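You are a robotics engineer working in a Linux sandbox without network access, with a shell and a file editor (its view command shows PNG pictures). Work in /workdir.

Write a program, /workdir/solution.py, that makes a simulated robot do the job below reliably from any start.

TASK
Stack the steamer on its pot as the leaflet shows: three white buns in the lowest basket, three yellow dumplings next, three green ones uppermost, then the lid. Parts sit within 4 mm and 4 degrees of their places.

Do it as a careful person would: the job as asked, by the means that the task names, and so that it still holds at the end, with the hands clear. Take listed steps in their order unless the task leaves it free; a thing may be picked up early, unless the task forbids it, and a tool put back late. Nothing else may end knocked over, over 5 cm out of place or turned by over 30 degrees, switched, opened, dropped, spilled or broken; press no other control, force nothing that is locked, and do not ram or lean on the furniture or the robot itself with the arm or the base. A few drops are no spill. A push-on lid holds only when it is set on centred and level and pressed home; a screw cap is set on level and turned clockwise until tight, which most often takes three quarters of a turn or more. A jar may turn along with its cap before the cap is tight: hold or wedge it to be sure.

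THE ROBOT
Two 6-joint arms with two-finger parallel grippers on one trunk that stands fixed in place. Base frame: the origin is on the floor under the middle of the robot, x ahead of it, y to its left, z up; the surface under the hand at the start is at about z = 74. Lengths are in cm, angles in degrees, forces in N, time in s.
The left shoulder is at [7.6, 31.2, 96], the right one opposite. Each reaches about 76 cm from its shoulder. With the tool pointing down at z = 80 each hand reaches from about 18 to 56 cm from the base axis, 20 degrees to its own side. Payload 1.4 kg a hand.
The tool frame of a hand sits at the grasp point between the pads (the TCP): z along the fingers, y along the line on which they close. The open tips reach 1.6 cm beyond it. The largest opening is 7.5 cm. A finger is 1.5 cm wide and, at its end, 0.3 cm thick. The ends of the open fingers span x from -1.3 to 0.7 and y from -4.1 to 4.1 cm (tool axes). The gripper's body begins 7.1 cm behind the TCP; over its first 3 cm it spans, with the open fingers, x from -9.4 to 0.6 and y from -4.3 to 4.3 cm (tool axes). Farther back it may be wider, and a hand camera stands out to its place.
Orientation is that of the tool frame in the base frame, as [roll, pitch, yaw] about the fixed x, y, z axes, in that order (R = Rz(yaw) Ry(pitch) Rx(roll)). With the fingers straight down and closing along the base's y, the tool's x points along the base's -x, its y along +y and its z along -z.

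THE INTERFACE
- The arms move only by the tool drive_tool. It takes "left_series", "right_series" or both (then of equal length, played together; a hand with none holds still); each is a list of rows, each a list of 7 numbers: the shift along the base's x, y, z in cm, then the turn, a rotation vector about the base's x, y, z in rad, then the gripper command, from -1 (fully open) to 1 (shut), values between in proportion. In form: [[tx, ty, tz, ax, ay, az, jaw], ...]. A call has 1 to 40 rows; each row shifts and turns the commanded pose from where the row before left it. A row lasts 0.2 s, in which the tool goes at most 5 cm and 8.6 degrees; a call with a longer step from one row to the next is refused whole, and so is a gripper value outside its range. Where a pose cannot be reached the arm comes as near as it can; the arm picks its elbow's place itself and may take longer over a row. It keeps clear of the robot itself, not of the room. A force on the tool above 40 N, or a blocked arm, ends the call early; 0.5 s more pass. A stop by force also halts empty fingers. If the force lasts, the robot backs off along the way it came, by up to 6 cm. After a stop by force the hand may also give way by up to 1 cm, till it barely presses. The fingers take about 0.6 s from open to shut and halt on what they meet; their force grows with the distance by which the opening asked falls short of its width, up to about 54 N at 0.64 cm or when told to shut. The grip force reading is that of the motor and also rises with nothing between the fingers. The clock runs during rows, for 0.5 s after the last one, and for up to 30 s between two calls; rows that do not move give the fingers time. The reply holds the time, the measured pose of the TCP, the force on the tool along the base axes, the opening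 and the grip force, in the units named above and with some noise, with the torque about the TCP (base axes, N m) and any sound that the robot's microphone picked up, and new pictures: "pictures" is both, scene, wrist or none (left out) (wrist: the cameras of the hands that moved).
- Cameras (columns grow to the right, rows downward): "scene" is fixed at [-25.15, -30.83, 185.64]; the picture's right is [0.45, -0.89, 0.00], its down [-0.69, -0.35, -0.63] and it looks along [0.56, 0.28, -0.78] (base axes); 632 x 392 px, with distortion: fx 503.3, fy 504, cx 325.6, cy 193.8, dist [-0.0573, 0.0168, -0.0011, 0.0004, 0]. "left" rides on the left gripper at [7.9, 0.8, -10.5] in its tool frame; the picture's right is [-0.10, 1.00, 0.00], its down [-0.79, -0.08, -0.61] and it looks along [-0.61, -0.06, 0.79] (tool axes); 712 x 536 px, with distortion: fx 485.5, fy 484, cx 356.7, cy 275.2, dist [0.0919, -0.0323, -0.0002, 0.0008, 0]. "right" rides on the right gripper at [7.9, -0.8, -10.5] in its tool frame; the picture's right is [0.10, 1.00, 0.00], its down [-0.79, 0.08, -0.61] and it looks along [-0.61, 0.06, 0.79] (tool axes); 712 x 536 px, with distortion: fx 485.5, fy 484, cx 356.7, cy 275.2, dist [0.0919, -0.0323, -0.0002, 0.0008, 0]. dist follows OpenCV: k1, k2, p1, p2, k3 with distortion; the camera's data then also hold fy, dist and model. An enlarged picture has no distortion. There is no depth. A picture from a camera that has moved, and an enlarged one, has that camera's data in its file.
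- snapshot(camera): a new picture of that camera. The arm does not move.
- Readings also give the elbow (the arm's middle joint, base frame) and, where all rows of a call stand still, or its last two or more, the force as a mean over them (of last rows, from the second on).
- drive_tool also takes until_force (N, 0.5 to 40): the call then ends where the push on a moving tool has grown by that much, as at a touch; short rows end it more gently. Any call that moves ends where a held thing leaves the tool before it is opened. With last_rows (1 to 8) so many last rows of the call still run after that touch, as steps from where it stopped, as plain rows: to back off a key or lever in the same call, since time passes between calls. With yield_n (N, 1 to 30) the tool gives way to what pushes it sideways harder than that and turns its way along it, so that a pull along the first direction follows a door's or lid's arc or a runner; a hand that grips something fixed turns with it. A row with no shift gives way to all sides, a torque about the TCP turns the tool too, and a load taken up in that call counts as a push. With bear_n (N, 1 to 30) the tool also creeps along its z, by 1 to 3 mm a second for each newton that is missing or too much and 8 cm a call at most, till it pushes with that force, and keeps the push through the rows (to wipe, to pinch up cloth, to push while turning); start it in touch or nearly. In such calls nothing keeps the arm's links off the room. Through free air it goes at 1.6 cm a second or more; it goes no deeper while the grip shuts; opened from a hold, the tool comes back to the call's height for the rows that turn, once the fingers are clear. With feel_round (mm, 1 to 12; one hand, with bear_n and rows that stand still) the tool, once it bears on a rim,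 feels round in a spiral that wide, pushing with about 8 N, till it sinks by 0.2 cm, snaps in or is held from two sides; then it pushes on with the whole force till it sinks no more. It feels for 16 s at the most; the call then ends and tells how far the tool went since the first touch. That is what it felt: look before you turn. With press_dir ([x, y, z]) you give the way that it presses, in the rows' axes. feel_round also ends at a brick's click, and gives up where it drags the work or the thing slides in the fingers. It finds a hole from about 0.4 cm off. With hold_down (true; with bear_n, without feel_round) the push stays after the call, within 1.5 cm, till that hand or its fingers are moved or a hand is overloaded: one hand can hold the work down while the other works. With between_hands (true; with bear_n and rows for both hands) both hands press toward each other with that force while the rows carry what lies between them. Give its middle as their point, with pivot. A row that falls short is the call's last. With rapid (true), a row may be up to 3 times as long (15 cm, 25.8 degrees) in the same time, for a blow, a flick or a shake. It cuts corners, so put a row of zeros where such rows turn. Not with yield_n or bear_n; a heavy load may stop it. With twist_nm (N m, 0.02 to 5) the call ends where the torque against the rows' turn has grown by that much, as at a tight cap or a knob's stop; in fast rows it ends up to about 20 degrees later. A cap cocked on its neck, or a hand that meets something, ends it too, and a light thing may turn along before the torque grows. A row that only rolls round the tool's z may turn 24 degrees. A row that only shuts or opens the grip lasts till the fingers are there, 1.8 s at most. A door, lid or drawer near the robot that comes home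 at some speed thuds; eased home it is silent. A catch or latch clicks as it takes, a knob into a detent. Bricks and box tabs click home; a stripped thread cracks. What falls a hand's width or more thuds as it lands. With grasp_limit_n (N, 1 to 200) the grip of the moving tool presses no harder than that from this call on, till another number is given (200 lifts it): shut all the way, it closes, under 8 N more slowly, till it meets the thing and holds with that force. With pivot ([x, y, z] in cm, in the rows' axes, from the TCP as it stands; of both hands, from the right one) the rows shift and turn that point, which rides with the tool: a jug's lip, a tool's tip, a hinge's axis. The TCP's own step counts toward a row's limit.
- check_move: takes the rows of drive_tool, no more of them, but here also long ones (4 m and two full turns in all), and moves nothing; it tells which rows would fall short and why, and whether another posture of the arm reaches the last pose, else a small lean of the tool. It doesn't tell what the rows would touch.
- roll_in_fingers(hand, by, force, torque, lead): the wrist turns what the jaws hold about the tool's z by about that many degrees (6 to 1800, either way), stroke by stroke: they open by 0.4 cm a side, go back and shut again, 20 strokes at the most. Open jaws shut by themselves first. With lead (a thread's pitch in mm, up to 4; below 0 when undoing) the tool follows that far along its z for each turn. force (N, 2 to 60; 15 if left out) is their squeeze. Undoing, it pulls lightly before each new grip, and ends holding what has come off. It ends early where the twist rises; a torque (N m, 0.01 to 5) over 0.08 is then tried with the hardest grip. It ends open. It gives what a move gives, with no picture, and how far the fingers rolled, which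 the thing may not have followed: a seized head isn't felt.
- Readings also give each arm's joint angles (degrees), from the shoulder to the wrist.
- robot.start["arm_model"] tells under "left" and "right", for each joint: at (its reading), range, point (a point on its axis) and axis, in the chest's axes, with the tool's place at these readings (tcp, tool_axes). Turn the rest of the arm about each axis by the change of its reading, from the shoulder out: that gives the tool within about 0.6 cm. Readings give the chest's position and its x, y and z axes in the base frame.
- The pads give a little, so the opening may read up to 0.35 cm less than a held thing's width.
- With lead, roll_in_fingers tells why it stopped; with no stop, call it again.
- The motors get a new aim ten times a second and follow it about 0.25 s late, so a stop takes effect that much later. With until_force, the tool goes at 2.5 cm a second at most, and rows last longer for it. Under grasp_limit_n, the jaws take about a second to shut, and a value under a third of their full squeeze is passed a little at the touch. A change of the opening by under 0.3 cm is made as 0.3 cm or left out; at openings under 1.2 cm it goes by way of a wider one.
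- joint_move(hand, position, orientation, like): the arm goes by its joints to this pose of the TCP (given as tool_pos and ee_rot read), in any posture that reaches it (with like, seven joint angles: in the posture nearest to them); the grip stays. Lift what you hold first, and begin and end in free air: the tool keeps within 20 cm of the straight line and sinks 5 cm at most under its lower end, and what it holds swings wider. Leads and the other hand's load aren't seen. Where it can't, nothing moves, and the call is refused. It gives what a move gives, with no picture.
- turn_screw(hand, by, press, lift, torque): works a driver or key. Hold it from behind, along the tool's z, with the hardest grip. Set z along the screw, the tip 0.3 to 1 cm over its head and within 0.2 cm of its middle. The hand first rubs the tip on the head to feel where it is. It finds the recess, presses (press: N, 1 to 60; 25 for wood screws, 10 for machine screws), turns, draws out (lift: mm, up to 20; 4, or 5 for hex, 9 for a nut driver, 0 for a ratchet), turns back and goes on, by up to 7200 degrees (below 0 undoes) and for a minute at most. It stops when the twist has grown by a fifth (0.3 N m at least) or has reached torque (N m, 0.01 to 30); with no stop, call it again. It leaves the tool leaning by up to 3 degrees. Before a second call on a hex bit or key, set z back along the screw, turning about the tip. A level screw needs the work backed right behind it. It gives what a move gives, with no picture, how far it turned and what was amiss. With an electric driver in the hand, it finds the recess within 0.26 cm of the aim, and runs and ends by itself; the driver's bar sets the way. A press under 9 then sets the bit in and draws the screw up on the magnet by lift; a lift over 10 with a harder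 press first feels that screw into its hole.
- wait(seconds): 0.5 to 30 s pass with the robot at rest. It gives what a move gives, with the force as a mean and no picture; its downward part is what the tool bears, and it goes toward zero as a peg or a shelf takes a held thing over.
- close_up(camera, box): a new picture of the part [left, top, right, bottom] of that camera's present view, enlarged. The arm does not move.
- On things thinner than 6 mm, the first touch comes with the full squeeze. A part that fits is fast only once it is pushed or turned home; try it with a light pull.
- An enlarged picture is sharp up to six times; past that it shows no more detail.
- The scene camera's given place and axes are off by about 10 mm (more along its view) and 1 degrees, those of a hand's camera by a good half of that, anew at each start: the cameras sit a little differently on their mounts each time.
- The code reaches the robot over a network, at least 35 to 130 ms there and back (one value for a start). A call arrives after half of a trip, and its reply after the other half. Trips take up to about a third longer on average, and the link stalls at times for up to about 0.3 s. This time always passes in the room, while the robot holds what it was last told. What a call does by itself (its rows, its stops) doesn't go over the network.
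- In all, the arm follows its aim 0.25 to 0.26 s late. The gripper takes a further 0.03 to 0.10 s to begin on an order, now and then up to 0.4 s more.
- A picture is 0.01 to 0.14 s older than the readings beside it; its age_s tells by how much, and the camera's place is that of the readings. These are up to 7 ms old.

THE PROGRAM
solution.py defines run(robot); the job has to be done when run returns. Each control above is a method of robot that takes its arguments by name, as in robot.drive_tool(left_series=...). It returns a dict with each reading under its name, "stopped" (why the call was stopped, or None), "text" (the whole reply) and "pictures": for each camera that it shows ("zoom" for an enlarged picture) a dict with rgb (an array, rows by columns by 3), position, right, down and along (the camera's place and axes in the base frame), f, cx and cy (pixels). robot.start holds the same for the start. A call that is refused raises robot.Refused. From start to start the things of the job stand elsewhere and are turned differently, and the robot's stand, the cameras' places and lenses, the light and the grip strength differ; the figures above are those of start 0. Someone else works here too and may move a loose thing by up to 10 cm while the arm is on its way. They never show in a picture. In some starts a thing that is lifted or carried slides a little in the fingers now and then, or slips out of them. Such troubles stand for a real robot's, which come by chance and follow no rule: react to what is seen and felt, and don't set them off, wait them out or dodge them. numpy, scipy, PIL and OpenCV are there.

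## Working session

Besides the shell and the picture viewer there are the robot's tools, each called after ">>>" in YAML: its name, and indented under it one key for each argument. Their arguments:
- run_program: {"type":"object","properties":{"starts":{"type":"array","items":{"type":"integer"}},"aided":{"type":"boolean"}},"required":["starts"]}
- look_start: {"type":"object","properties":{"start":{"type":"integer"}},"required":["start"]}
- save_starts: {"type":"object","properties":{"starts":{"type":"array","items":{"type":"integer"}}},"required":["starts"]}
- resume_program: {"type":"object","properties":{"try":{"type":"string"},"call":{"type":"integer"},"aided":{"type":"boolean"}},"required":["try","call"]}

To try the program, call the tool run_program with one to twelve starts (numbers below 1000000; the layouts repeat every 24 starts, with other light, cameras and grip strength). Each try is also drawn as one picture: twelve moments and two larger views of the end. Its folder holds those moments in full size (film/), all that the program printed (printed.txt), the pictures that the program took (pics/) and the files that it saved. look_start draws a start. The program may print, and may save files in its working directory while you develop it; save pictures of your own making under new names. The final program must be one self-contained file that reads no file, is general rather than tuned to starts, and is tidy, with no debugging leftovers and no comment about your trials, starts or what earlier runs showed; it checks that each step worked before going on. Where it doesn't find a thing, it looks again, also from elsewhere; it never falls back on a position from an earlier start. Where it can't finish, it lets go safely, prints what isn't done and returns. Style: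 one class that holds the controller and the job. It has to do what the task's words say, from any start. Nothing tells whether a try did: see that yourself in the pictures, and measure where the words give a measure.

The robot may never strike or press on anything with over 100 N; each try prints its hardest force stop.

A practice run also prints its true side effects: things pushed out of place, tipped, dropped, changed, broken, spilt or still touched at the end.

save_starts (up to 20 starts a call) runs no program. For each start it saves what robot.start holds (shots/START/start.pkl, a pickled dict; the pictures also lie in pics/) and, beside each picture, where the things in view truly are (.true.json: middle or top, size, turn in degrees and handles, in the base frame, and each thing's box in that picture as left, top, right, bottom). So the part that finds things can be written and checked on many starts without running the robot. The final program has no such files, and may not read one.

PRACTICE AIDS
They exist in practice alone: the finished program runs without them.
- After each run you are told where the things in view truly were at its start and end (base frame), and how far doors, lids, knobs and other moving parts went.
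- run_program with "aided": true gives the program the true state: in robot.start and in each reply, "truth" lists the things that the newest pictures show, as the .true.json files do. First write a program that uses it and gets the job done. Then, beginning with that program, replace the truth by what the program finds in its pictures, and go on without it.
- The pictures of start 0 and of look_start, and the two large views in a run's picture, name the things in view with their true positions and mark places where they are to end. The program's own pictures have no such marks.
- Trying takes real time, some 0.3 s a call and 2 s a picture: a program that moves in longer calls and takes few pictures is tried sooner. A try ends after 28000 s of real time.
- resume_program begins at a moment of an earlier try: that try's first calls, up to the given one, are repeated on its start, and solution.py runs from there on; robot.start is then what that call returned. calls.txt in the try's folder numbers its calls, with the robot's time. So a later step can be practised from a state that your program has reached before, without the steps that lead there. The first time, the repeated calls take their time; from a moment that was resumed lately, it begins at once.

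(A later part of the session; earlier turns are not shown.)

```bash
cd /workdir && cat src/a_head.py src/b_est.py
```

```text
"""Stack the dumpling steamer on its pot as the leaflet shows.

Both hand cameras look at the table. One Kalman filter matches the outlines of the
parts to the pictures and so learns where the parts are and how each arm truly
differs from its readings. Every part is then picked, measured in the hand, set
down and checked, in the order of the leaflet. Lengths are in cm, angles in degrees.
"""
from contextlib import suppress

import cv2
import numpy as np
from numpy.linalg import inv, norm
from scipy.spatial.distance import cdist
from scipy.spatial.transform import Rotation


class Record:
    """A bundle of named values."""

    def __init__(self, **values):
        self.__dict__.update(values)


class Setback(Exception):
    """A step did not work out as planned."""


class Impasse(Exception):
    """The job cannot be finished."""


# ---------------------------------------------------------------- the robot
HANDS = ("left", "right")
OTHER = {"left": "right", "right": "left"}
SIDE = {"left": 1, "right": -1}
UP = np.array([0.0, 0.0, 1.0])
AXES = np.eye(3)[[2, 1, 1, 1, 0, 2]]
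UPPER_ARM, FOREARM, ELBOW_SET = 26.4, np.hypot(6, 24.5), np.arctan2(6, 24.5)
STRETCH = 51.0                                   # shoulder to wrist, just short of straight
JOINT_LOW = np.array([-100, -80, 15, -83, -82, -113])
JOINT_HIGH = np.array([100, 112, 165, 83, 82, 113])
FRICTION = np.array([0.33, 0.2, 0.5, 0.65, 0.58, 0.77])  # how far an unloaded joint trails its aim
DRAG = np.array([0, 0.14, 0.09, 0.35, 1.2, 0])           # and how much farther for each N m on it
DROOP = np.array([0, 0.04, 0.02, 0.1, 0.7, 0])           # how far it gives to each N m of the arm's weight
GIVE = np.array([0.7, 0.7, 0.7, 5.7, 5.7, 5.7])          # and to each N m of a load
DRIFT = np.array([0.03, 0.03, 0.03, 0.05, 0.05, 0.05])   # how far the commanded pose may stray from its record
SHOULDER_LIFT = np.eye(6)[1]
BACKLASH = np.array([0.18, 0.075, 0.02, 0.02, 0.07, 0.05])
LEAD_IN = 1.2 * np.eye(6)[0]                     # a last swing that takes up the backlash of the first joint
LINK_MASSES = ((1, (0, 0, 13), 1.2), (2, (-5, 0, 12), 1.0), (3, (0, 0, 5), 0.45),
               (4, (0, 0, 1), 0.4), (5, (0, 0, 7), 0.7))
FULL_OPENING = 7.5
TRUNK_FRONT, TRUNK_TOP = 15.0, 94.0
ARM_MARGIN = 2.0                                 # extra room between the two arms
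VIEW_LEAD = 22.0                                 # from the fingers' line to the clear part of the picture
FINGERTIP = (0.55, 0.13, 1.6)                    # x, y beyond the pad, z

# What the filter learns about an arm, six numbers each: usual value and spread.
ARM_ERRORS = {
    "zero": (np.zeros(6), [2, 2, 2, 2.5, 2.5, 2.5]),
    "stand": (np.zeros(6), [1, 1, 1, 1, 1, 1]),
    "mount": (np.zeros(6), [0.5, 0.5, 0.5, 0.7, 0.7, 0.7]),
    "play": (BACKLASH, [0.02, 0.03, 0.03, 0.03, 0.04, 0.04]),
    "sag": ([0, 0.04, 0.03, 0.35, 0.8, 0.5], [0.01, 0.04, 0.04, 0.25, 0.4, 0.3]),
    "wobble": (np.zeros(6), [0.06, 0.06, 0.06, 0.1, 0.1, 0.1]),
    "illusion": (np.zeros(6), [0.1, 0.1, 0.1, 2, 2, 2]),   # how far off a dumpling seems between the fingers
}

# ---------------------------------------------------------------- the parts
TABLE, BOARD_TOP = 74.0, 75.2
FOOT, FLOOR = 0.8, 1.2                           # a basket's foot and slats, above its bottom
WALL = 7.55                                      # radius of the middle of a basket's wall
RING = 3.65                                      # radius on which the dumplings sit
LAYERS = ("bun", "shumai", "green")

# rings: (radius, height, half that shows it); hull: (radius, height) of a convex body;
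# solids: (inner radius, outer radius, bottom, top); spots: (radius, height) showing the tint.
SHAPES = {
    "pot": Record(
        radius=8.3, height=6.0, tint="plain", spots=[(7.8, 6.0)],
        rings=[(8.27, 6.0, "far"), (8.3, 6.0, "near"), (7.35, 5.82, "far face"), (7.42, 5.96, "near face")],
        sides=[], solids=[(7.3, 8.3, 0, 6.0), (0, 7.4, 0, 0.3)]),
    "basket": Record(
        radius=7.9, height=5.8, tint="bamboo", spots=[(7.55, 5.8)],
        rings=[(8.0, 5.8, "far"), (7.97, 5.78, "near"), (7.28, 5.67, "far face"), (7.31, 5.74, "near face"),
               (7.97, 0.77, "near")],
        sides=[(7.95, 1.2, 5.5)], solids=[(7.2, 7.9, FOOT, 5.8), (0, 7.0, 0, FLOOR)]),
    "lid": Record(
        radius=7.9, height=5.9, tint="bamboo", spots=[(5.0, 3.6)],
        rings=[(8.0, 2.93, "far"), (7.98, 2.98, "near"), (7.98, 0.79, "near")],
        sides=[(7.97, 1.1, 2.8)], solids=[(0, 7.9, FOOT, 3.1), (0, 5.0, 0, 3.8), (0, 3.0, 0, 4.1), (0, 1.2, 0, 5.9)]),
    "bun": Record(
        radius=2.3, height=3.4, tint="white", spots=[(1.0, 2.6)],
        hull=[(1.5, 0), (2.0, .3), (2.22, .8), (2.29, 1.35), (2.2, 1.95), (1.76, 2.55), (1.05, 2.97), (.48, 3.4)], sides=[],
        solids=[(0, 2.3, 0, 1.9), (0, 1.8, 0, 2.6), (0, 0.9, 0, 3.4)]),
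    "shumai": Record(
        radius=1.85, height=3.2, tint="golden", spots=[(0.8, 3.0)],
        hull=[(1.55, 0), (1.77, .3), (1.8, 1.0), (1.78, 2.9)], sides=[],
        solids=[(0, 1.85, 0, 3.2)]),
    "green": Record(
        radius=2.0, height=3.2, tint="green", spots=[(0.9, 2.4)],
        hull=[(1.3, 0), (1.75, .28), (1.95, .75), (2.0, 1.27), (1.92, 1.85), (1.54, 2.4), (.92, 2.8), (.42, 3.2)], sides=[],
        solids=[(0, 2.0, 0, 1.8), (0, 1.6, 0, 2.45), (0, 0.8, 0, 3.2)]),
}
HANDLE = np.array([(8.5, 2.2), (9.6, 2.05), (10.3, 1.3), (10.3, -1.3), (9.6, -2.05), (8.5, -2.2)])
HANDLE_HEIGHT, HANDLE_WIRE = 4.75, 0.33
BOARD_SIZE = np.array([40.0, 12.0])
LEAFLET_BEHIND, LEAFLET_LEAN, LEAFLET_TOP = 13.5, 0.45, 101.0
WORK_AREA = ((16, 94), (-32, 54))

# How a part is held: at which height and where on the fingers, how wide they may read on it and when
# just clear of it, and how hard they grip; its mass (kg).
HOLDS = {
    "basket": Record(height=4.9, pinch=(0, 0, 0), widths=(0.33, 1.05), loose=1.55, force=35, mass=0.09),
    "lid": Record(height=5.25, pinch=(0, 0, 1.0), widths=(1.6, 2.65), loose=3.2, force=25, mass=0.08),
    "bun": Record(height=1.35, pinch=(0.3, 0, 0.9), widths=(2.8, 4.7), loose=5.1, force=2, mass=0.03),
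    "shumai": Record(height=2.1, pinch=(0.3, 0, 0.85), widths=(2.0, 3.8), loose=4.15, force=4, mass=0.02),
    "green": Record(height=1.27, pinch=(0.3, 0, 0.9), widths=(2.3, 4.1), loose=4.5, force=2, mass=0.02),
}
DROPS = (0, 0.4, 0.8)                            # heights over the slats at which a dumpling may be let go
RIM_GAP = 0.35                                   # room that the fingers keep to the basket as they let go
REACH_MARGIN = 0.7                               # a held basket may hang this much farther out than planned
LIFT = 3.5                                       # how far above its grip a hand is clear of a part
PARTS = {"basket": 3, "lid": 1, "pot": 1, "green": 3, "shumai": 3, "bun": 3}

# Tolerances of a trim: shifts along and turns about x, y, z.
ROUGH = (0.25, 0.25, 0.6, 2.5, 2.5, 2.5)
GRASPING = (0.15, 0.15, 0.18, 2.5, 2.5, 2.5)
AIMING = (0.08, 0.08, 0.2, 3, 3, 3)
SETTING = (0.12, 0.12, 0.27, 5, 5, 5)
SEATING = (0.09, 0.09, 0.2, 1.3, 1.3, 1.3)

# How far a placed part may be off: sideways, in height, in tilt and in the turn of its slats.
SOFT_LIMITS, LIMITS, TASK_LIMITS = (0.31, 0.4, 10, 1), (0.28, 0.28, 2.5, 2.3), (0.4, 0.4, 4, 4)

# Tool poses well above the table: place, heading, tilt.
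PARKED = {"left": ((27, 44, 98), 0, 10), "right": ((28, -30, 98), 0, 10)}
SURVEY = {
    "left": (((44, 20, 98), -35, 12), ((50, 30, 94), -70, 15), ((58, 34, 97), 5, 32), ((60, 20, 96), -10, 35),
             ((52, 8, 98), -35, 25), ((36, 8, 95), -75, 12)),
    "right": (((40, 2, 96), 45, 18), ((52, -4, 98), 45, 32), ((42, -14, 97), 0, 14), ((27, -10, 96), 50, 2),
              ((30, 2, 96), 20, 14), ((44, 2, 94), 80, 25)),
}
SEARCH_PLACES = ((50, 16), (36, 0), (60, 30), (74, 34), (76, 16), (62, 2), (48, -14), (28, -10), (36, -24))

OUTLINE_ERROR = np.array([0.03, 0.03, 0.03, 0.2, 0.2, 0.2])
SOFT_OUTLINE_ERROR = np.array([0.05, 0.05, 0.05, 3, 3, 3])

# Spreads of a thing's pose: shifts along x, y, z and tilts about x, y.
STANDING = (1.0, 1.0, 0.02, 0.1, 0.1)            # newly found on a flat top
NUDGED = (0.5, 0.5, 0.05, 0.5, 0.5)              # touched where it stands
SHIFTED = (0.25, 0.25, 0.05, 0.5, 0.5)           # touched in the stack
CARRIED = (0.08, 0.04, 0.08, 0.8, 0.8)           # after a move in the fingers
SLID = (0.7, 0.7, 0.7, 6, 6)                     # after a slide in the fingers, or askew in the stack
TUMBLED = (0.6, 0.6, 0.6, 12, 12)                # newly found, and not upright

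# The tilts at which a dumpling that fell may come to rest, and those of the tool that sets it upright.
RESTS = {"bun": (0, 95, 140), "shumai": (0, 90, 180), "green": (0, 95, 140)}
STRAY_TILTS = np.arange(-48, 61, 4.0)


# ---------------------------------------------------------------- geometry
def frame(shift=(0, 0, 0), turn=(0, 0, 0)):
    """Transforms from shifts and rotation vectors. Like all helpers here, it takes stacks."""
    shift, turn = np.broadcast_arrays(np.asarray(shift, float), np.asarray(turn, float))
    pose = np.zeros(shift.shape[:-1] + (4, 4))
    rotation = Rotation.from_rotvec(np.radians(turn).reshape(-1, 3)).as_matrix()
    pose[..., :3, :3] = rotation.reshape(shift.shape[:-1] + (3, 3))
    pose[..., :3, 3] = shift
    pose[..., 3, 3] = 1
    return pose


def nudge(six):
    return frame(six[..., :3], six[..., 3:])


def spin(axis, angle):
    return frame(turn=np.asarray(angle, float)[..., None] * np.eye(3)[axis])


def apply(pose, points):
    return np.asarray(points) @ np.swapaxes(pose[..., :3, :3], -1, -2) + pose[..., None, :3, 3]


def step(start, end):
    """The shift and the rotation vector, in outer axes, from one pose to another."""
    rotation = end[..., :3, :3] @ np.swapaxes(start[..., :3, :3], -1, -2)
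    turn = Rotation.from_matrix(rotation.reshape(-1, 3, 3)).as_rotvec(degrees=True)
    return np.concatenate([end[..., :3, 3] - start[..., :3, 3], turn.reshape(rotation.shape[:-1])], -1)


def unit(vectors):
    return vectors / np.maximum(norm(vectors, axis=-1, keepdims=True), 1e-9)


def level(angle):
    angle = np.radians(angle)
    return np.stack([np.cos(angle), np.sin(angle), 0 * angle], -1)


def bearing(vector):
    return np.degrees(np.arctan2(vector[..., 1], vector[..., 0]))


def wrap(angle, period=360):
    return (angle + period / 2) % period - period / 2


def grid(*axes):
    return [a.ravel() for a in np.meshgrid(*axes, indexing="ij")]


def tool_pose(place, heading, tilt):
    """Fingers down, then raised by tilt toward heading; the camera hangs below and behind."""
    return frame(place) @ spin(2, heading) @ spin(1, 180 - np.asarray(tilt, float))


# ---------------------------------------------------------------- the arm as it reads
def shoulder(hand):
    return np.array([6.0, 30.0 * SIDE[hand], 96.0])


def links(hand, joints):
    """The frames of the six joints and of the tool."""
    origins = (shoulder(hand), (2, 0, 0), (0, 0, UPPER_ARM), (-6, 0, 24.5), (0, 0, 7.41), (0, 0, 0))
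    frames = [np.eye(4)]
    for i, origin in enumerate(origins):
        frames.append(frames[-1] @ frame(origin, joints[..., i, None] * AXES[i]))
    return frames[1:] + [frames[-1] @ frame((4.4, 0, 16.62))]


def forward(hand, joints):
    return links(hand, joints)[-1]


def inverse(hand, pose):
    """Joint angles for a tool pose, and the room left to the arm's limits (below 0: out of reach)."""
    x_axis, z_axis = pose[..., :3, 0], pose[..., :3, 2]
    wrist = pose[..., :3, 3] - 4.4 * x_axis - 16.62 * z_axis - shoulder(hand)
    swing = bearing(wrist)
    ahead, across = level(swing), level(swing + 90)
    pitch = np.arctan2((z_axis * ahead).sum(-1), z_axis[..., 2]) % (2 * np.pi)
    out = norm(wrist[..., :2], axis=-1) - 2 - 7.41 * np.sin(pitch)
    up = wrist[..., 2] - 7.41 * np.cos(pitch)
    span = np.hypot(out, up)
    bend = np.arccos(np.clip((span ** 2 - UPPER_ARM ** 2 - FOREARM ** 2) / (2 * UPPER_ARM * FOREARM), -1, 1))
    lean = np.arctan2(out, up) - np.arctan2(FOREARM * np.sin(bend), UPPER_ARM + FOREARM * np.cos(bend))
    unrolled = ahead * np.cos(pitch)[..., None] - np.sin(pitch)[..., None] * UP
    roll = np.arctan2((np.cross(unrolled, x_axis) * z_axis).sum(-1), (unrolled * x_axis).sum(-1))
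    yaw = -np.arcsin(np.clip((z_axis * across).sum(-1), -1, 1))
    elbow = bend + ELBOW_SET
    joints = np.degrees(np.stack([np.radians(swing), lean, elbow, pitch - lean - elbow, yaw, roll], -1))
    room = np.minimum(joints - JOINT_LOW, JOINT_HIGH - joints).min(-1) / 5
    return joints, np.minimum(room, STRETCH - span)


def weight_torques(hand, joints, masses=LINK_MASSES):
    frames = links(hand, joints)
    torques = np.zeros(joints.shape)
    for link, centre, mass in masses:
        centre = apply(frames[link], [centre])[..., 0, :]
        for j in range(min(link + 1, 6)):
            moment = np.cross(centre - frames[j][..., :3, 3], (0, 0, -0.0981 * mass))
            torques[..., j] += (moment * (frames[j][..., :3, :3] @ AXES[j])).sum(-1)
    return torques


def above(hand, pose, height, tip=0):
    """Tool poses raised by a height and tipped up on the way, as a stretched arm has to lift them."""
    place = pose[..., :3, 3]
    sideways = level(bearing(place - shoulder(hand)) - 90)
    return frame(place + height * UP, np.asarray(0.9 * height + tip)[..., None] * sideways) @ frame(-place) @ pose


def finger(side, opening):
    """Points on the edges of one wedge-shaped finger, in the tool frame."""
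    low, high = np.arange(1.6, -7.1, -0.43), np.r_[np.arange(1.6, -5, -0.4), -5, -6, -7]
    z = np.r_[low, high]
    x = np.r_[0.65 + 0 * low, np.interp(-high, [-1.6, 0.3, 2.4, 3.9, 5, 7], [-0.7, -2.3, -4.4, -6.2, -8.6, -9.4])]
    thickness = np.interp(-z, [-1.6, -0.8, 1.1, 2.5, 7], [0.3, 0.45, 0.52, 1.05, 2.4])
    return np.vstack([np.c_[x, side * (opening / 2 + t), z] for t in (0 * z, thickness)])


# ---------------------------------------------------------------- pictures
def project(view, points):
    """Pixels of points given in the camera's frame."""
    depth = np.maximum(points[..., 2], 1.0)
    x, y = points[..., 0] / depth, points[..., 1] / depth
    k1, k2, p1, p2 = view.distortion[:4]
    r2 = np.minimum(x * x + y * y, 1.5)
    gain = 1 + r2 * (k1 + k2 * r2)
    return np.stack([x * gain + 2 * p1 * x * y + p2 * (r2 + 2 * x * x),
                     y * gain + 2 * p2 * x * y + p1 * (r2 + 2 * y * y)], -1) * view.focal + view.centre


def lookup(image, pixels, *layer):
    """Values of an image (or of layers of a stack of images) at the nearest pixels."""
    rows, columns = image.shape[-2:]
    return image[(*layer, np.clip(pixels[..., 1] + 0.5, 0, rows - 1).astype(int),
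                  np.clip(pixels[..., 0] + 0.5, 0, columns - 1).astype(int))]


def edge_maps(soft):
    """For eight directions, how surely an edge runs near each pixel (fine and coarse), and the grain."""
    gx, gy = (cv2.Sobel(soft, cv2.CV_32F, *order, scale=0.125) for order in ((1, 0), (0, 1)))
< truncated lines 307-581 >
... direct = [slot.thing for slot in self.slots if slot.thing and slot.below.thing is thing]
        return direct + [rider for part in direct for rider in self.riders(part)]

    def is_placed(self, thing):
        return any(slot.thing is thing for slot in self.slots)

    def uncovered(self):
        """All things but those under a placed basket or lid."""
        covered = [slot.below for slot in self.slots if slot.thing and slot.kind not in LAYERS]
        covered += [slot for slot in self.slots if slot.kind in LAYERS and slot.below in covered]
        return [thing for thing in self.things if thing not in [slot.thing for slot in covered]]

    def leave(self, thing, height, spread):
        """Hand a held thing over to the room, level at a height. Its place keeps its tie to the arm's errors."""
        pose = self.pose(thing)
        origin = frame((*pose[:2, 3], height), bearing(pose[:3, 0]) * UP)
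        change = np.eye(len(self.state))
        change[thing.part] = 0
        change[thing.part][:2] = self.slopes(lambda state: (inv(origin) @ self.pose(thing, state))[..., :2, 3])[1]
        self.covariance = change @ self.covariance @ change.T
        self.state[thing.part] = 0
        thing.origin, thing.hand = origin, None
        self.loosen(thing, spread)

    def slopes(self, function):
        values = function(self.state + np.vstack([0 * self.state, 0.01 * np.eye(len(self.state))]))
        return values[0], (values[1:] - values[0]).T / 0.01

    def correct(self, predict, measured, noise):
        """An iterated Kalman update with a measurement of predict(state)."""
        before = self.state
        for _ in range(3):
            expected, slopes = self.slopes(predict)
            gain = np.linalg.solve(slopes @ self.covariance @ slopes.T + noise, slopes @ self.covariance).T
            self.state = before + gain @ (measured - expected + slopes @ (self.state - before))
        self.covariance = self.covariance - gain @ slopes @ self.covariance
        self.covariance = (self.covariance + self.covariance.T) / 2

    # ------------------------------------------------------------ seeing
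    def develop(self, hand, picture):
        rgb = np.asarray(picture["rgb"])
        soft = cv2.GaussianBlur(np.sqrt(rgb.astype(np.float32)), (0, 0), 0.8)
        fine, coarse, grain = edge_maps(soft)
        return Record(hand=hand, posture=dict(self.posture), soft=soft, fine=fine, coarse=coarse, grain=grain,
                      tints=tint_maps(rgb), distortion=picture["dist"], seen=[],
                      focal=np.array([picture["f"], picture["fy"]]), centre=np.array([picture["cx"], picture["cy"]]))

    def enter(self, view):
        """Go to the moment of a view, and mark the pixels that the robot itself does not cover."""
        self.assume(view.posture)
        view.pose = self.camera(view.hand)
        view.clear = np.zeros(view.soft.shape[:2], np.uint8)
        view.clear[6:-60, 6:-6] = 1
        for hand in HANDS:
            into_view = inv(view.pose) @ self.tool(hand)
            for side in (-1, 1):
                points = apply(into_view, finger(side, self.posture[hand].opening))
                if points[:, 2].min() > 2:
                    hull = cv2.convexHull(project(view, points).astype(np.int32))
                    cv2.fillConvexPoly(view.clear, hull, 0)
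                    cv2.polylines(view.clear, [hull], True, 0, 8)
        centres, radii = self.bulk(OTHER[view.hand], self.posture[OTHER[view.hand]].joints)
        centres = apply(inv(view.pose), centres)
        for centre, pixel, radius in zip(centres, project(view, centres), radii):
            if centre[2] > 4 and abs(pixel).max() < 2000:
                cv2.circle(view.clear, pixel.astype(int).tolist(), int(radius * view.focal[0] / centre[2]), 0, -1)

    def unhidden(self, view, points, skip=None):
        """Which of these points in the room no known thing hides."""
        shown = np.ones(len(points), bool)
        for thing in self.things:
            if thing is not skip:
                local = apply(inv(self.pose(thing)), np.vstack([points, view.pose[:3, 3]]))
                shown &= ~blocks(thing.kind, local[:-1], local[-1])
        return shown

    def visible(self, view, kind, pose, skip=None):
        """The part of an outline that no other part hides or borders on, for a pose in the camera's frame."""
        eye = inv(pose)[:3, 3]
        points, tangents = outline(kind, eye)
        nearest = 4 if skip and skip.hand else 9
        in_room = apply(view.pose @ pose, points)
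        keep = self.unhidden(view, in_room, skip) & (apply(pose, points)[:, 2] > nearest)
        if kind not in LAYERS:
            keep &= ~blocks(kind, points, eye)
            for other in self.things:
                if other is not skip and other.kind not in LAYERS:
                    keep &= distance(other.kind, apply(inv(self.pose(other)), in_room)) > 0.7
        return points[keep], tangents[keep]

    def hunt(self, view, pose, spread, points, tangents):
        """The change of pose, within its spread, that lays an outline best on the picture's edges."""
        best, factor = np.zeros(6), np.linalg.cholesky(spread)
        trials = self.random.normal(size=(40, 6)) @ factor.T
        blur = np.median(project(view, apply(pose @ nudge(trials), points)).std(0).max(1))
        count, width = int(np.clip(25 * blur ** 2, 200, 5000)), 1.5
        while blur * width > 1.5:
            trials = best + width * self.random.normal(size=(count, 6)) @ factor.T
            trials[count // 2] = best
            maps = view.coarse if blur * width > 6 else view.fine
            total, shown = edge_score(view, maps, pose @ nudge(trials), points, tangents)
            oddness = (np.linalg.solve(factor, trials.T) ** 2).sum(0)
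            best = trials[np.argmax(total / np.maximum(shown, 0.7 * shown[count // 2] + 1) - 0.003 * oddness)]
            count, width = 400, 0.55 * width
        return best

    def match(self, view, thing, least_support=0.55, most_oddness=40):
        """Fit a thing's outline to a view and learn from it.

        Returns the share of the outline that lies on edges: 0 if the thing is not there, None if too little shows.
        """
        def apparent(state):
            illusion = pinched * state[..., self.arms[view.hand].errors["illusion"]]
            return inv(self.camera(view.hand, state)) @ self.pose(thing, state) @ nudge(illusion)

        def relative(state):
            return step(np.eye(4), inv(pose) @ apparent(state))

        if thing.kind == "basket" and thing.hand == view.hand:
            return None
        soft = thing.kind in LAYERS
        pinched = soft and thing.hand == view.hand
        view.pose = self.camera(view.hand)
        pose = apparent(self.state)
        points, tangents = self.visible(view, thing.kind, pose, thing)
        needed = 14 if pinched else 8 if soft and thing.hand else 18 if soft else 40
        if lookup(view.clear, project(view, apply(pose, points))).sum() < needed or pose[2, 3] > 60:
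            return None
        error = np.diag(SOFT_OUTLINE_ERROR if soft else OUTLINE_ERROR) ** 2
        size_error = inv(pose)[:3, 3] * (0.008 if pinched else 0.02 if soft else 0.002)
        error[:3, :3] += np.outer(size_error, size_error)
        slopes = self.slopes(relative)[1]
        spread = slopes @ self.covariance @ slopes.T + error
        spread[5], spread[:, 5], spread[5, 5] = 0, 0, 1e-4
        change = self.hunt(view, pose, spread, points, tangents)
        scale = max(1.0, 25 / pose[2, 3]) * (1.5 if soft else 1)
        for reach in (3.5, 2.5, 2, 2):
            points, tangents = self.visible(view, thing.kind, pose @ nudge(change), thing)
            pixels, normals = edge_pixels(view, pose @ nudge(change), points, tangents)
            keep = lookup(view.clear, pixels) > 0
            if keep.sum() < 0.7 * needed:
                return None
            points, pixels, normals = points[keep], pixels[keep], normals[keep]
            offsets, found = trace(view, pixels, normals, reach * scale)
            moved = project(view, apply(pose @ nudge(change + 0.01 * np.eye(6)), points))
            rows, more = ((moved - pixels) * normals).sum(2).T / 0.01, np.zeros(6)
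            for _ in range(4):
                misfit = offsets - rows @ more
                weights = found / (1 + (misfit / (0.3 * reach * scale)) ** 2) / (0.7 * scale) ** 2
                certainty = rows.T @ (rows * weights[:, None]) + 1e-4 * np.eye(6)
                pull = rows.T @ (weights * offsets)
                more = np.linalg.solve(certainty + inv(spread), pull - inv(spread) @ change)
            change = change + more
        support = np.mean(found & (abs(misfit) < 1.2 * scale))
        oddness = change @ inv(spread) @ change
        view.log = getattr(view, "log", []) + [(thing, support, oddness, len(points), pixels, found)]  # DEV
        if support < least_support or oddness > most_oddness:
            return 0
        self.correct(relative, change - more + np.linalg.solve(certainty, pull), inv(certainty) + error)
        return support

    def study(self, view):
        """Match all known things to a view, the best known first. One that does not fit may have moved a little."""
        self.enter(view)
        view.seen = []
        doubt = np.diag(self.covariance)
        for thing in sorted(self.uncovered(), key=lambda t: (bool(t.hand), t.kind in LAYERS, doubt[t.part][:3].sum())):
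            found = self.match(view, thing, most_oddness=20)
            if found == 0:
                before = self.covariance
                self.loosen(thing, SLID if thing.hand else SHIFTED if self.is_placed(thing) else NUDGED)
                if not view.seen:
                    wobble = self.arms[view.hand].errors["wobble"]
                    self.covariance[wobble, wobble] += np.diag(ARM_ERRORS["wobble"][1]) ** 2 * 9
                found = self.match(view, thing, least_support=0.7, most_oddness=20)
                if not found:
                    self.covariance = before
                    thing.misses += 1
            if found:
                thing.misses = 0
                view.seen.append(thing)
        for thing in view.seen:
            if thing.kind == "basket" and not self.riders(thing):
                self.read_slats(view, thing)
        return view

    def learn_fingertips(self, views):
        """The fingertips stay dark in all views of a camera; they tell how it sits on the hand."""
        view = views[0]
        mean = np.mean([v.soft.mean(2) for v in views], 0)
        opening = view.posture[view.hand].opening
        for side in (-1, 1):
            tip = np.array([FINGERTIP]) * (1, side, 1) + (0, side * opening / 2, 0)
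            column, row = project(view, apply(inv(self.mount(view.hand)), tip))[0].astype(int)
            top, left = max(row - 80, 0), max(column - 80, 0)
            window = mean[top:row + 120, left:column + 80]
            dark = window < (np.percentile(window, 8) + np.percentile(window[:60], 50)) / 2
            labels = cv2.connectedComponents(dark.astype(np.uint8))[1]
            rows, columns = np.nonzero(labels == np.bincount(labels[-1], labels[-1] > 0).argmax())
            if rows.min() > 0:
                pixel = (left + columns[rows < rows.min() + 3].mean(), top + rows.min())
                self.correct(lambda state: project(view, apply(inv(self.mount(view.hand, state)), tip))[..., 0, :],
                             np.array(pixel), 2.0 ** 2 * np.eye(2))

    def coloured_spots(self, view):
        """The green dumplings and the pink tops of the yellow ones: (kind, height, pixel, place)."""
        spots = []
        for kind, tint, height, radius in (("green", "green", 1.5, 1.85), ("shumai", "pink", 2.8, 1.2)):
            mask = cv2.morphologyEx(view.tints[tint].astype(np.uint8), cv2.MORPH_CLOSE, np.ones((5, 5)))
            _, _, boxes, centres = cv2.connectedComponentsWithStats(mask)
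            for (left, top, width, tall, area), pixel in zip(boxes[1:], centres[1:]):
                ray = view.pose[:3, :3] @ np.r_[(pixel - view.centre) / view.focal, 1]
                depth = (BOARD_TOP + height - view.pose[2, 3]) / min(ray[2], -0.1)
                size = max(width, tall) * depth / view.focal[0] / 2
                whole = min(left, top) > 0 and view.clear[top:top + tall, left:left + width].mean() > 0.97
                if whole and area > 0.6 * width * tall and 0.7 < size / radius < 1.4 and depth < 55:
                    spots.append((kind, height, pixel, view.pose[:3, 3] + depth * ray - (0, 0, height)))
        return spots

    def rough_in(self, views):
        """Bring the arms' errors down to millimetres, with the coloured dumplings as landmarks."""
        for view in views:
            self.enter(view)
            spots = self.coloured_spots(view)
            pairs = [(i, thing, self.place(thing) - spot[3]) for i, spot in enumerate(spots)
                     for thing in self.things if thing.kind == spot[0]]
            shifts = np.array([shift for _, _, shift in pairs]).reshape(-1, 3)
            known = {}
            if len(pairs) and norm(shifts, axis=1).min() < 10:
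                agree = norm(shifts[:, None] - shifts, axis=2) < 2.5
                best = np.argmax(agree.sum(1) - norm(shifts, axis=1) / 5 - 9 * (norm(shifts, axis=1) > 10))
                known = {i: thing for (i, thing, _), same in zip(pairs, agree[best]) if same}
            for i in sorted(range(len(spots)), key=lambda i: i not in known):
                kind, height, pixel, place = spots[i]
                thing = known.get(i) or self.add(kind, frame(place), (10, 10, 0.1, 0.1, 0.1))
                self.correct(lambda state: project(view, apply(
                    inv(self.camera(view.hand, state)) @ self.pose(thing, state), [(0, 0, height)]))[..., 0, :],
                    pixel, 2.5 ** 2 * np.eye(2))
        self.things = []

    def bulk(self, hand, joints):
        """Balls (centres, radii) that cover an arm's links, gripper body and camera."""
        lens = self.mount(hand)[:3]
        balls = [(-0.6, y, -8.5, 1.6) for y in (-4.5, -1.5, 1.5, 4.5)]
        balls += [(x, y, -8.5, 2.0) for x in (-4, -8) for y in (-4, 0, 4)]
        balls += [(-4.4, 0, z, 3.4) for z in (-11.5, -14.5, -17.5)]
        balls += [(*(lens[:, 3] - behind * lens[:, 2]), radius) for behind, radius in ((0.6, 1.2), (2.3, 1.8))]
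        balls += [(x, 0, -12.3, 0.9) for x in (0.5, 2.5, 4.5, 6.5)]
        balls = np.array(balls)
        frames = links(hand, joints + self.state[self.arms[hand].errors["zero"]])
        centres = [apply(self.tool(hand, joints=joints), balls[:, :3]),
                   apply(frames[1], [(0, 0, z) for z in (14, 20, UPPER_ARM)]),
                   apply(frames[2], [(-6, 0, z) for z in (0, 6, 12, 18, 24.5)]),
                   apply(frames[3], [(0, 0, 4), (-3.5, 0, 7.4), (-7, 0, 7.4)])]
        return np.concatenate(centres, -2), np.r_[balls[:, 3], [4.0] * 11]
```

```bash
cd /workdir && sed -n 300,467p src/a_head.py
```

```text
    return image[(*layer, np.clip(pixels[..., 1] + 0.5, 0, rows - 1).astype(int),
                  np.clip(pixels[..., 0] + 0.5, 0, columns - 1).astype(int))]


def edge_maps(soft):
    """For eight directions, how surely an edge runs near each pixel (fine and coarse), and the grain."""
    gx, gy = (cv2.Sobel(soft, cv2.CV_32F, *order, scale=0.125) for order in ((1, 0), (0, 1)))
    xx, xy, yy = (cv2.blur((a * b).sum(2), (3, 3)) for a, b in ((gx, gx), (gx, gy), (gy, gy)))
    grain = max(0.12, 2.5 * float(np.sqrt(np.percentile(xx + yy, 30))))
    fine, coarse = [], []
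    for c, s, _ in level(np.arange(8) * 22.5).tolist():
        across = c * c * xx + 2 * c * s * xy + s * s * yy
        strength = np.sqrt(np.maximum(across - 4 * (xx + yy - across), 0))
        sure = (255 * strength / (strength + grain)).astype(np.uint8)
        fine.append(cv2.blur(sure, (3, 3)))
        coarse.append(cv2.blur(cv2.dilate(sure, np.ones((7, 7))), (5, 5)))
    return np.array(fine), np.array(coarse), grain


def tint_maps(rgb):
    """Which pixels have which colour, with the greys of the picture taken as neutral."""
    log = np.log(cv2.GaussianBlur(rgb.astype(np.float32), (0, 0), 1.2) + 6)
    red, blue, light = log[..., 0] - log[..., 1], log[..., 2] - log[..., 1], log.mean(2)
    grey = (light > np.percentile(light, 50)) & (abs(red) < 0.25) & (abs(blue) < 0.3)
    white = light.max()
    if grey.any():
        red, blue, white = red - np.median(red[grey]), blue - np.median(blue[grey]), np.median(light[grey])
    plain, pink = (abs(red) < 0.15) & (blue > -0.2), (red > 0.14) & (blue > -0.22)
    return {"plain": plain, "white": plain & (light > white - 0.6), "green": (red < -0.14) & (blue < -0.25),
            "pink": pink, "golden": pink | (red > 0.03) & (blue < -0.25 - 1.6 * red),
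            "bamboo": (red > -0.02) & (blue < -0.16)}


def outline(kind, eye):
    """Points and tangents of the edges that a part shows to an eye, all in the part's frame."""
    shape = SHAPES[kind]
    points, tangents = [], []
    if kind in LAYERS:
        sight = eye - (0, 0, shape.height / 2)
        first = unit(np.cross(sight, (1e-3, 0, 1)))
        circle = level(np.arange(0, 361, 2.0))
        normals = circle[:, :1] * first + circle[:, 1:2] * np.cross(unit(sight), first)
        normals = unit(normals + sight * 0.85 * shape.radius / (sight @ sight))
        radii, heights = np.array(shape.hull).T
        outermost = (np.outer(norm(normals[:, :2], axis=1), radii) + np.outer(normals[:, 2], heights)).argmax(1)
        edge = np.c_[unit(normals[:, :2]) * radii[outermost, None], heights[outermost]]
        lengths = np.r_[0, np.cumsum(norm(np.cross(np.diff(edge, axis=0), unit(sight)), axis=1))]
        edge = np.stack([np.interp(np.arange(40) / 40 * lengths[-1], lengths, column) for column in edge.T], 1)
        points.append(edge)
        tangents.append(unit(np.roll(edge, 1, 0) - np.roll(edge, -1, 0)))
    else:
        outward = level(np.arange(0, 360, np.clip(norm(eye) / 6, 2, 5)))
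        for radius, height, half in shape.rings:
            ring = outward * radius + (0, 0, height)
            sight = unit(eye - ring)
            keep = (sight * outward).sum(1) * (1 if "near" in half else -1) > 0.02
            if "face" in half:
                keep &= sight[:, 2] > 0.25
            points.append(ring[keep])
            tangents.append(np.cross(UP, outward[keep]))
    for radius, bottom, top in shape.sides:
        heights = np.arange(bottom, top, 0.4)
        if norm(eye[:2]) > max(1.1 * radius, 0.5 * eye[2]):
            for side in (-1, 1):
                angle = bearing(eye) + side * np.degrees(np.arccos(radius / norm(eye[:2])))
                points.append(radius * level(angle) + np.outer(heights, UP))
                tangents.append(np.tile(UP, (len(heights), 1)))
    return np.vstack(points), np.vstack(tangents)


def distance(kind, points):
    """How far points lie outside a part (below 0: inside), in the part's frame."""
    radius, height = np.hypot(points[..., 0], points[..., 1]), points[..., 2]
    least = np.inf
    for inner, outer, bottom, top in SHAPES[kind].solids:
        out = np.maximum(radius - outer, inner - radius) if inner else radius - outer
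        up = np.maximum(height - top, bottom - height)
        least = np.minimum(least, np.hypot(np.maximum(out, 0), np.maximum(up, 0)) + np.minimum(np.maximum(out, up), 0))
    return least


def surface(kind):
    """Points on a part's rims, in its frame."""
    circle = level(np.arange(0, 360, 30.0 if kind in LAYERS else 12.0))
    rims = SHAPES[kind].hull[:4] if kind in LAYERS else [(7.0, 0), (7.9, FOOT), SHAPES[kind].rings[0][:2]]
    return np.vstack([radius * circle + (0, 0, height) for radius, height in rims])


def body_grip(kind, heading, tilt, roll):
    """The tool's pose in the frame of a dumpling or the lid that it holds."""
    hold = HOLDS[kind]
    return tool_pose(hold.height * UP, heading, tilt) @ spin(2, roll) @ frame(np.negative(hold.pinch))


def middle(kind):
    return 0.47 * SHAPES[kind].height * UP


def seat_height(kind, below):
    """How far above a pot's or basket's bottom a part rests in or on it."""
    return FLOOR if kind in LAYERS else SHAPES[below].height - FOOT


def lowest(kind, pose):
    """The height of a dumpling's lowest point."""
    radii, heights = np.array(SHAPES[kind].hull).T
    return pose[2, 3] + (heights * pose[2, 2] - radii * norm(pose[:2, 2])).min()


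def leaning_cost(uprightness):
    """How bad it is to let go of a dumpling that leans, by the cosine of its tilt. A little does not matter."""
    return np.interp(np.degrees(np.arccos(np.clip(uprightness, -1, 1))), (0, 30, 70, 180), (0, 0.3, 2, 4))


def wall_grip(heading, tilt, side):
    """The tool's pose in the frame of a basket whose wall it pinches."""
    height = HOLDS["basket"].height + np.clip(0.02 * (tilt - 45), -0.2, 0.4)
    return tool_pose(WALL * level(heading + 90 * side) + 0.15 * level(heading) + np.outer(height, UP), heading, tilt)


def blocks(kind, points, eye):
    """Which points a part hides from an eye, all in the part's frame."""
    ray = eye - points
    hidden = np.zeros(len(points), bool)
    a, b = (ray[:, :2] ** 2).sum(1) + 1e-9, (ray[:, :2] * points[:, :2]).sum(1)
    for inner, outer, bottom, top in SHAPES[kind].solids:
        radius = (inner + outer) / 2 if inner else outer - 0.15
        root = np.sqrt(np.maximum(b * b - a * ((points[:, :2] ** 2).sum(1) - radius ** 2), 0))
        enter, leave = (-b - root) / a, (-b + root) / a
        for first, last in ((enter, enter), (leave, leave)) if inner else ((enter, leave),):
            first, last = np.maximum(first, 0), np.minimum(last, 1)
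            heights = points[:, 2] + np.array([first, last]) * ray[:, 2]
            hidden |= (root > 0) & (first <= last) & (heights.max(0) > bottom + 0.05) & (heights.min(0) < top - 0.12)
    return hidden


def edge_pixels(view, pose, points, tangents):
    """Pixels of edge points of a part at a pose in the camera's frame, and the normals there."""
    pixels = project(view, apply(pose, points))
    along = unit(project(view, apply(pose, points + 0.05 * tangents)) - pixels)
    return pixels, along[..., ::-1] * (1, -1)


def edge_score(view, maps, poses, points, tangents):
    """For each pose, the summed edge strength under the outline and the number of points in view."""
    normals = edge_pixels(view, poses[len(poses) // 2], points, tangents)[1]
    directions = np.round(bearing(normals) / 22.5).astype(int) % 8
    pixels = project(view, apply(poses, points))
    shown = lookup(view.clear, pixels) > 0
    return (lookup(maps, pixels, directions) * shown).sum(1) / 255, shown.sum(1)


def trace(view, pixels, normals, reach):
    """How far along each normal the picture's edge lies, and whether there is one."""
    offsets = np.arange(-reach - 1, reach + 1.1, 0.5)
    line = pixels[:, None] + offsets[:, None] * normals[:, None]
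    along = normals[:, None, ::-1] * (1, -1)
    colours = sum(cv2.remap(view.soft, (line + k * along).astype(np.float32), None, cv2.INTER_LINEAR)
                  for k in (-2, 0, 2)) / 3
    slope, offsets = norm(colours[:, 2:] - colours[:, :-2], axis=2), offsets[1:-1]
    peaks = (slope[:, 1:-1] >= slope[:, :-2]) & (slope[:, 1:-1] >= slope[:, 2:])
    best = np.argmax(peaks * slope[:, 1:-1] * np.exp(-0.5 * (offsets[1:-1] / reach) ** 2), 1)
    rows = np.arange(len(pixels))
    before, at, after = (slope[rows, best + k] for k in range(3))
    shift = 0.25 * (before - after) / np.minimum(before - 2 * at + after, -1e-6)
    return offsets[best + 1] + np.clip(shift, -0.25, 0.25), peaks[rows, best] & (at > view.grain)
```

```bash
cd /workdir && sed -n 1,120p src/b_est.py
```

```text
class Steamer:
    """The controller and the job."""

    def __init__(self, robot):
        self.robot = robot
        self.random = np.random.default_rng(0)
        self.things, self.slots, self.homes, self.failures, self.last_places = [], [], [], [], {}
        self.board = self.leaflet = self.handles = None
        self.base = Record(kind="pot", thing=None)
        self.state = np.concatenate([usual for _ in HANDS for usual, _ in ARM_ERRORS.values()]).astype(float)
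        self.covariance = np.diag(np.concatenate([spread for _ in HANDS for _, spread in ARM_ERRORS.values()]) ** 2)
        self.arms, self.posture = {}, {}
        for i, hand in enumerate(HANDS):
            joints = self.read_joints(robot.start, hand)
            first = 6 * len(ARM_ERRORS) * i
            self.arms[hand] = Record(
                aim=joints.copy(), jaw=-1.0, extra_lag=np.zeros((2, 6)), load=None, retreat=0,
                mount=inv(self.read_pose(robot.start, hand)) @ self.read_camera(robot.start["pictures"][hand]),
                errors={name: slice(first + 6 * k, first + 6 * k + 6) for k, name in enumerate(ARM_ERRORS)})
            self.posture[hand] = Record(joints=joints, slack=np.zeros(6), opening=FULL_OPENING)

    # ------------------------------------------------------------ readings
    @staticmethod
    def read_pose(reply, hand):
        turn = Rotation.from_euler("xyz", reply[hand + "_ee_rot"], degrees=True).as_rotvec(degrees=True)
        return frame(reply[hand + "_tool_pos"], turn)

    @staticmethod
    def read_camera(picture):
        axes = np.array([picture["right"], picture["down"], picture["along"]], float).T
        return frame(picture["position"], Rotation.from_matrix(axes).as_rotvec(degrees=True))

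    def read_joints(self, reply, hand):
        """The joint readings, sharpened by the tool's place, which is read more finely."""
        joints = np.array(reply[hand + "_joint angles"], float)[[0, 1, 3, 4, 5, 6]] - (0, 0, 0, 0, 90, 0)
        if hand == "left":
            joints *= (-1, 1, 1, 1, -1, -1)
        pose = forward(hand, joints)
        slopes = step(pose, forward(hand, joints + 0.01 * np.eye(6)))[:, :3] / 0.01
        miss = reply[hand + "_tool_pos"] - pose[:3, 3]
        return joints + slopes @ np.linalg.solve(slopes.T @ slopes + 0.02 * np.eye(3), miss)

    # ------------------------------------------------------------ the estimate
    def assume(self, posture):
        """Take the arms to be in this posture; the part of their error that is local fades."""
        for hand in HANDS:
            keep = np.exp(-norm(posture[hand].joints - self.posture[hand].joints) / 20)
            wobble = self.arms[hand].errors["wobble"]
            self.state[wobble] *= keep
            self.covariance[wobble] *= keep
            self.covariance[:, wobble] *= keep
            self.covariance[wobble, wobble] += (1 - keep ** 2) * np.diag(ARM_ERRORS["wobble"][1]) ** 2
        self.posture = dict(posture)

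    def tool(self, hand, state=None, joints=None):
        """Where the tool truly is at the present joint readings, or would be at others."""
        state = self.state if state is None else state
        joints = self.posture[hand].joints if joints is None else joints
        error = {name: state[..., part] for name, part in self.arms[hand].errors.items()}
        true = (joints + error["zero"] + error["play"] * self.posture[hand].slack
                + error["sag"] * weight_torques(hand, joints))
        stand = frame(shoulder(hand)) @ nudge(error["stand"]) @ frame(-shoulder(hand))
        return stand @ forward(hand, true) @ frame((0, 0, -12)) @ nudge(error["wobble"]) @ frame((0, 0, 12))

    def mount(self, hand, state=None):
        state = self.state if state is None else state
        return self.arms[hand].mount @ nudge(state[..., self.arms[hand].errors["mount"]])

    def camera(self, hand, state=None):
        return self.tool(hand, state) @ self.mount(hand, state)

    def own_pose(self, thing, state=None):
        """A thing's pose in the frame of the hand that holds it, else in the room."""
        five = (self.state if state is None else state)[..., thing.part]
        return thing.origin @ frame(five[..., :3], five[..., [3, 4, 4]] * (1, 1, 0))

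    def pose(self, thing, state=None):
        pose = self.own_pose(thing, state)
        return self.tool(thing.hand, state) @ pose if thing.hand else pose

    def place(self, thing):
        return self.pose(thing)[:3, 3]

    def centre(self, thing):
        return apply(self.pose(thing), [middle(thing.kind)])[0]

    def add(self, kind, pose, spread):
        size = len(self.state)
        self.state, self.covariance = np.pad(self.state, (0, 5)), np.pad(self.covariance, (0, 5))
        thing = Record(part=slice(size, size + 5), kind=kind, hand=None, misses=0, slats=0.0, slats_doubt=np.inf)
        self.things.append(thing)
        self.reset(thing, pose, spread)
        return thing

    def reset(self, thing, pose, spread, hand=None):
        """Forget where a thing was, and expect it near this pose in the room or in a hand."""
        thing.origin, thing.hand = pose, hand
        self.forget(thing.part, np.diag(spread) ** 2)

    def forget(self, part, covariance):
        self.state[part] = self.covariance[part] = self.covariance[:, part] = 0
        self.covariance[part, part] = covariance

    def loosen(self, thing, spread):
        """Allow that a thing has moved, and with it what is stacked on it."""
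        motion = np.zeros((len(self.state), 5))
        motion[thing.part] = np.diag(spread)
        for rider in self.riders(thing):
            motion[rider.part][:3] = (inv(rider.origin) @ thing.origin)[:3, :3] @ motion[thing.part][:3]
        self.covariance = self.covariance + motion @ motion.T

    def riders(self, thing):
        """The placed parts that rest on a thing, directly or not."""
        direct = [slot.thing for slot in self.slots if slot.thing and slot.below.thing is thing]
        return direct + [rider for part in direct for rider in self.riders(part)]

    def is_placed(self, thing):
        return any(slot.thing is thing for slot in self.slots)

    def uncovered(self):
```

```bash
cd /workdir && cat src/e_move.py
```

```text
    # ------------------------------------------------------------ moving
    def take_in(self, reply, hand=None, path=()):
        """Note a reply's readings. The slack in a joint's gear follows the way that it last went."""
        posture = {}
        for name in HANDS:
            joints, slack = self.read_joints(reply, name), self.posture[name].slack
            stops = [self.posture[name].joints, *(path[:-1] if name == hand else ()), joints]
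            for change in np.diff(stops, axis=0):
                slack = np.clip(slack - change / BACKLASH, -1, 1)
            posture[name] = Record(joints=joints, slack=slack, opening=reply[name + "_gripper_width"])
        self.assume(posture)

    def series(self, hand, rows):
        jaw = self.arms[hand].jaw
        return {hand + "_series": [[*row[:3].tolist(), *np.radians(row[3:]).tolist(), jaw] for row in rows]}

    def play(self, hand, rows, path=(), **options):
        """Send rows to a hand. Whatever ends them early is a setback."""
        for first in range(0, len(rows), 40):
            reply = self.robot.drive_tool(**self.series(hand, rows[first:first + 40]), **options)
            self.take_in(reply, hand, path)
            short = reply["stopped"] or "short by" in reply["text"]
            if short: print("SHORT", self.robot.n, reply["stopped"], [l for l in reply["text"].split("\n") if "short by" in l])  # DEV
            if self.has_lost_load(hand):
                thing, self.arms[hand].load = self.arms[hand].load, None
                self.realign(hand, reply)
                self.lose(thing)
                raise Setback(f"the {thing.kind} slipped out of the {hand} hand")
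            if short:
                self.realign(hand, reply)
                raise Setback(f"the {hand} hand was stopped")

    def realign(self, hand, reply):
        """After a call that ended early, give the arm a known aim again, at which it stays where it is."""
        joints = self.posture[hand].joints
        self.arms[hand].aim = joints + self.lag(hand, joints, np.zeros(6))
        pose = forward(hand, self.arms[hand].aim)
        angles = Rotation.from_matrix(pose[:3, :3]).as_euler("xyz", degrees=True)
        with suppress(self.robot.Refused):
            self.take_in(self.robot.joint_move(hand=hand, position=pose[:3, 3].tolist(), orientation=angles.tolist(),
                                               like=list(reply[hand + "_joint angles"])))

    def has_lost_load(self, hand):
        load = self.arms[hand].load
        return bool(load) and self.posture[hand].opening < HOLDS[load.kind].widths[0]

    def lag(self, hand, joints, way):
        """How far each joint's aim must lie beyond it for it to move that way (0: to stay put)."""
        arm = self.arms[hand]
        own, load = weight_torques(hand, joints), np.zeros(6)
        if arm.load:
            centre = apply(self.own_pose(arm.load), [2 * UP])[0]
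            load = weight_torques(hand, joints, [(6, centre, HOLDS[arm.load.kind].mass)])
        friction = FRICTION + DRAG * abs(own + load) + arm.extra_lag[(way > 0).astype(int), np.arange(6)]
        return way * friction - DROOP * own - GIVE * load

    def learn_lag(self, hand, way):
        """Explain where the joints that moved have stopped: by a drift of the commanded pose, else by friction."""
        arm, joints = self.arms[hand], self.posture[hand].joints
        surprise = abs(way) * np.clip(arm.aim - joints - self.lag(hand, joints, way), -3, 3)
        drifts = inv(step(forward(hand, arm.aim), forward(hand, arm.aim + 0.01 * np.eye(6))).T / 0.01) * DRIFT
        felt = drifts * abs(way)[:, None]
        drift = drifts @ felt.T @ np.linalg.solve(felt @ felt.T + 0.3 ** 2 * np.eye(6), surprise)
        arm.aim = arm.aim - drift
        arm.extra_lag[(way > 0).astype(int), np.arange(6)] += 0.25 * np.clip(way * (surprise - drift), -0.6, 0.6)

    def drive(self, hand, path, pace):
        """Follow joint waypoints at pace (cm a row). Each joint's aim leads it by its lag."""
        arm = self.arms[hand]
        start = joints = self.posture[hand].joints
        aims = [arm.aim]
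        for goal in path:
            way = np.sign(goal - joints) * (abs(goal - joints) > 0.03)
            if way.any():
                ahead, needed = aims[-1] - joints, self.lag(hand, goal, way)
                stuck = (abs(goal - joints) < 1) & (way * (ahead - needed) > 0) & (abs(ahead - needed) < 1.5)
                taut = joints + np.where(stuck, ahead, self.lag(hand, joints, 0.85 * way))
                aims += self.subdivide(hand, aims[-1], taut, 4.5, ease=False)
                aims += self.subdivide(hand, taut, goal + np.where(stuck, ahead, needed), pace, ease=True)
                start, joints = joints, goal
        if len(aims) > 1:
            poses = forward(hand, np.array(aims + aims[-1:]))
            arm.aim = aims[-1]
            self.play(hand, step(poses[:-1], poses[1:]), path)
            moved = self.posture[hand].joints - start
            self.learn_lag(hand, np.sign(moved) * (abs(moved) > (0.25 if len(path) == 1 else 1.5)))

    @staticmethod
    def subdivide(hand, start, end, pace, ease):
        """Aims from start to end, one a row."""
        shares = np.linspace(0, 1, 41)
        poses = forward(hand, start + shares[:, None] * (end - start))
        steps = step(poses[:-1], poses[1:])
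        rows = np.r_[0, np.cumsum(np.maximum(norm(steps[:, :3], axis=1), norm(steps[:, 3:], axis=1) / 1.8))] / pace
        times = np.linspace(0, 1, int(rows[-1] * (1.5 if ease else 1)) + 2)[1:]
        if ease:
            times = times ** 2 * (3 - 2 * times)
        return [start + share * (end - start) for share in np.interp(times * rows[-1], rows, shares)]

    def travel(self, hand, joints):
        """Go a long way. If the other arm is in the way and free, it is parked first."""
        try:
            path = self.route(hand, joints)
        except Setback:
            if self.arms[OTHER[hand]].load:
                raise
            self.park(OTHER[hand])
            path = self.route(hand, joints)
        self.drive(hand, path, 2.5 if self.arms[hand].load else 4.0)

    def park(self, hand):
        self.drive(hand, self.route(hand, inverse(hand, tool_pose(*PARKED[hand]))[0]), 4.0)

    def slide(self, hand, *poses):
        """Go a short way, slowly and straight."""
        self.drive(hand, self.solve(hand, np.array(poses))[0], 0.8)

    def sunk(self, hand, goal, point):
        """The joints at which the shoulder alone has lowered a point of the tool to the height of its goal."""
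        joints = self.posture[hand].joints
        for _ in range(2):
            heights = apply(self.tool(hand, joints=joints + np.outer((0, 1), SHOULDER_LIFT)), [point])[:, 0, 2]
            joints = joints + SHOULDER_LIFT * (apply(goal, [point])[0, 2] - heights[0]) / (heights[1] - heights[0])
        return joints

    def settle(self, hand, goal, tolerance, point=(0, 0, 0), tries=6, hovering=False):
        """Trim a point of the tool onto its goal, or, hovering, to where the shoulder will lower it onto it.

        Shoulder and elbow move in jerks, so they are used last.
        """
        for _ in range(tries):
            joints = self.sunk(hand, goal, point) if hovering else self.posture[hand].joints
            poses = self.tool(hand, joints=joints + 0.1 * np.eye(7, 6, -1)) @ frame(point)
            error = step(poses[0], goal @ frame(point)) / tolerance
            if abs(error).max() < 1:
                return True
            for used in ((1, hovering, 0, 1, 1, 1), (1, 1, 0, 1, 1, 1), (1, 1, 1, 1, 1, 1)):
                slopes = step(poses[0], poses[1:]).T / 0.1 / np.array(tolerance)[:, None] * used
                change = np.linalg.solve(slopes.T @ slopes + 0.05 * np.eye(6), slopes.T @ error)
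                if abs(error - slopes @ change).max() < 0.7:
                    break
            change[abs(slopes * change).max(0) < 0.3] = 0
            change *= min(1, 5 / (abs(change).max() + 1e-9))
            if hovering and abs(change[1]) < 0.4:
                change[1] = 0
            change += (change != 0) * BACKLASH * (self.posture[hand].slack + np.sign(change))
            self.drive(hand, [self.posture[hand].joints + change], 0.6)
        return False

    def open(self, hand, opening):
        self.arms[hand].jaw = max(1 - 2 * opening / FULL_OPENING, -1.0)
        self.arms[hand].load = None
        self.play(hand, np.zeros((3, 6)))

    def close(self, hand, kind):
        """Shut the fingers in one go with a limited force. Returns the width at which they halt."""
        self.arms[hand].jaw = 1.0
        self.play(hand, np.zeros((18, 6)), grasp_limit_n=HOLDS[kind].force)
        return self.posture[hand].opening

    def look(self, hand):
        self.take_in(self.robot.wait(seconds=0.5))
        return self.study(self.develop(hand, self.robot.snapshot(camera=hand)["pictures"][hand]))
```

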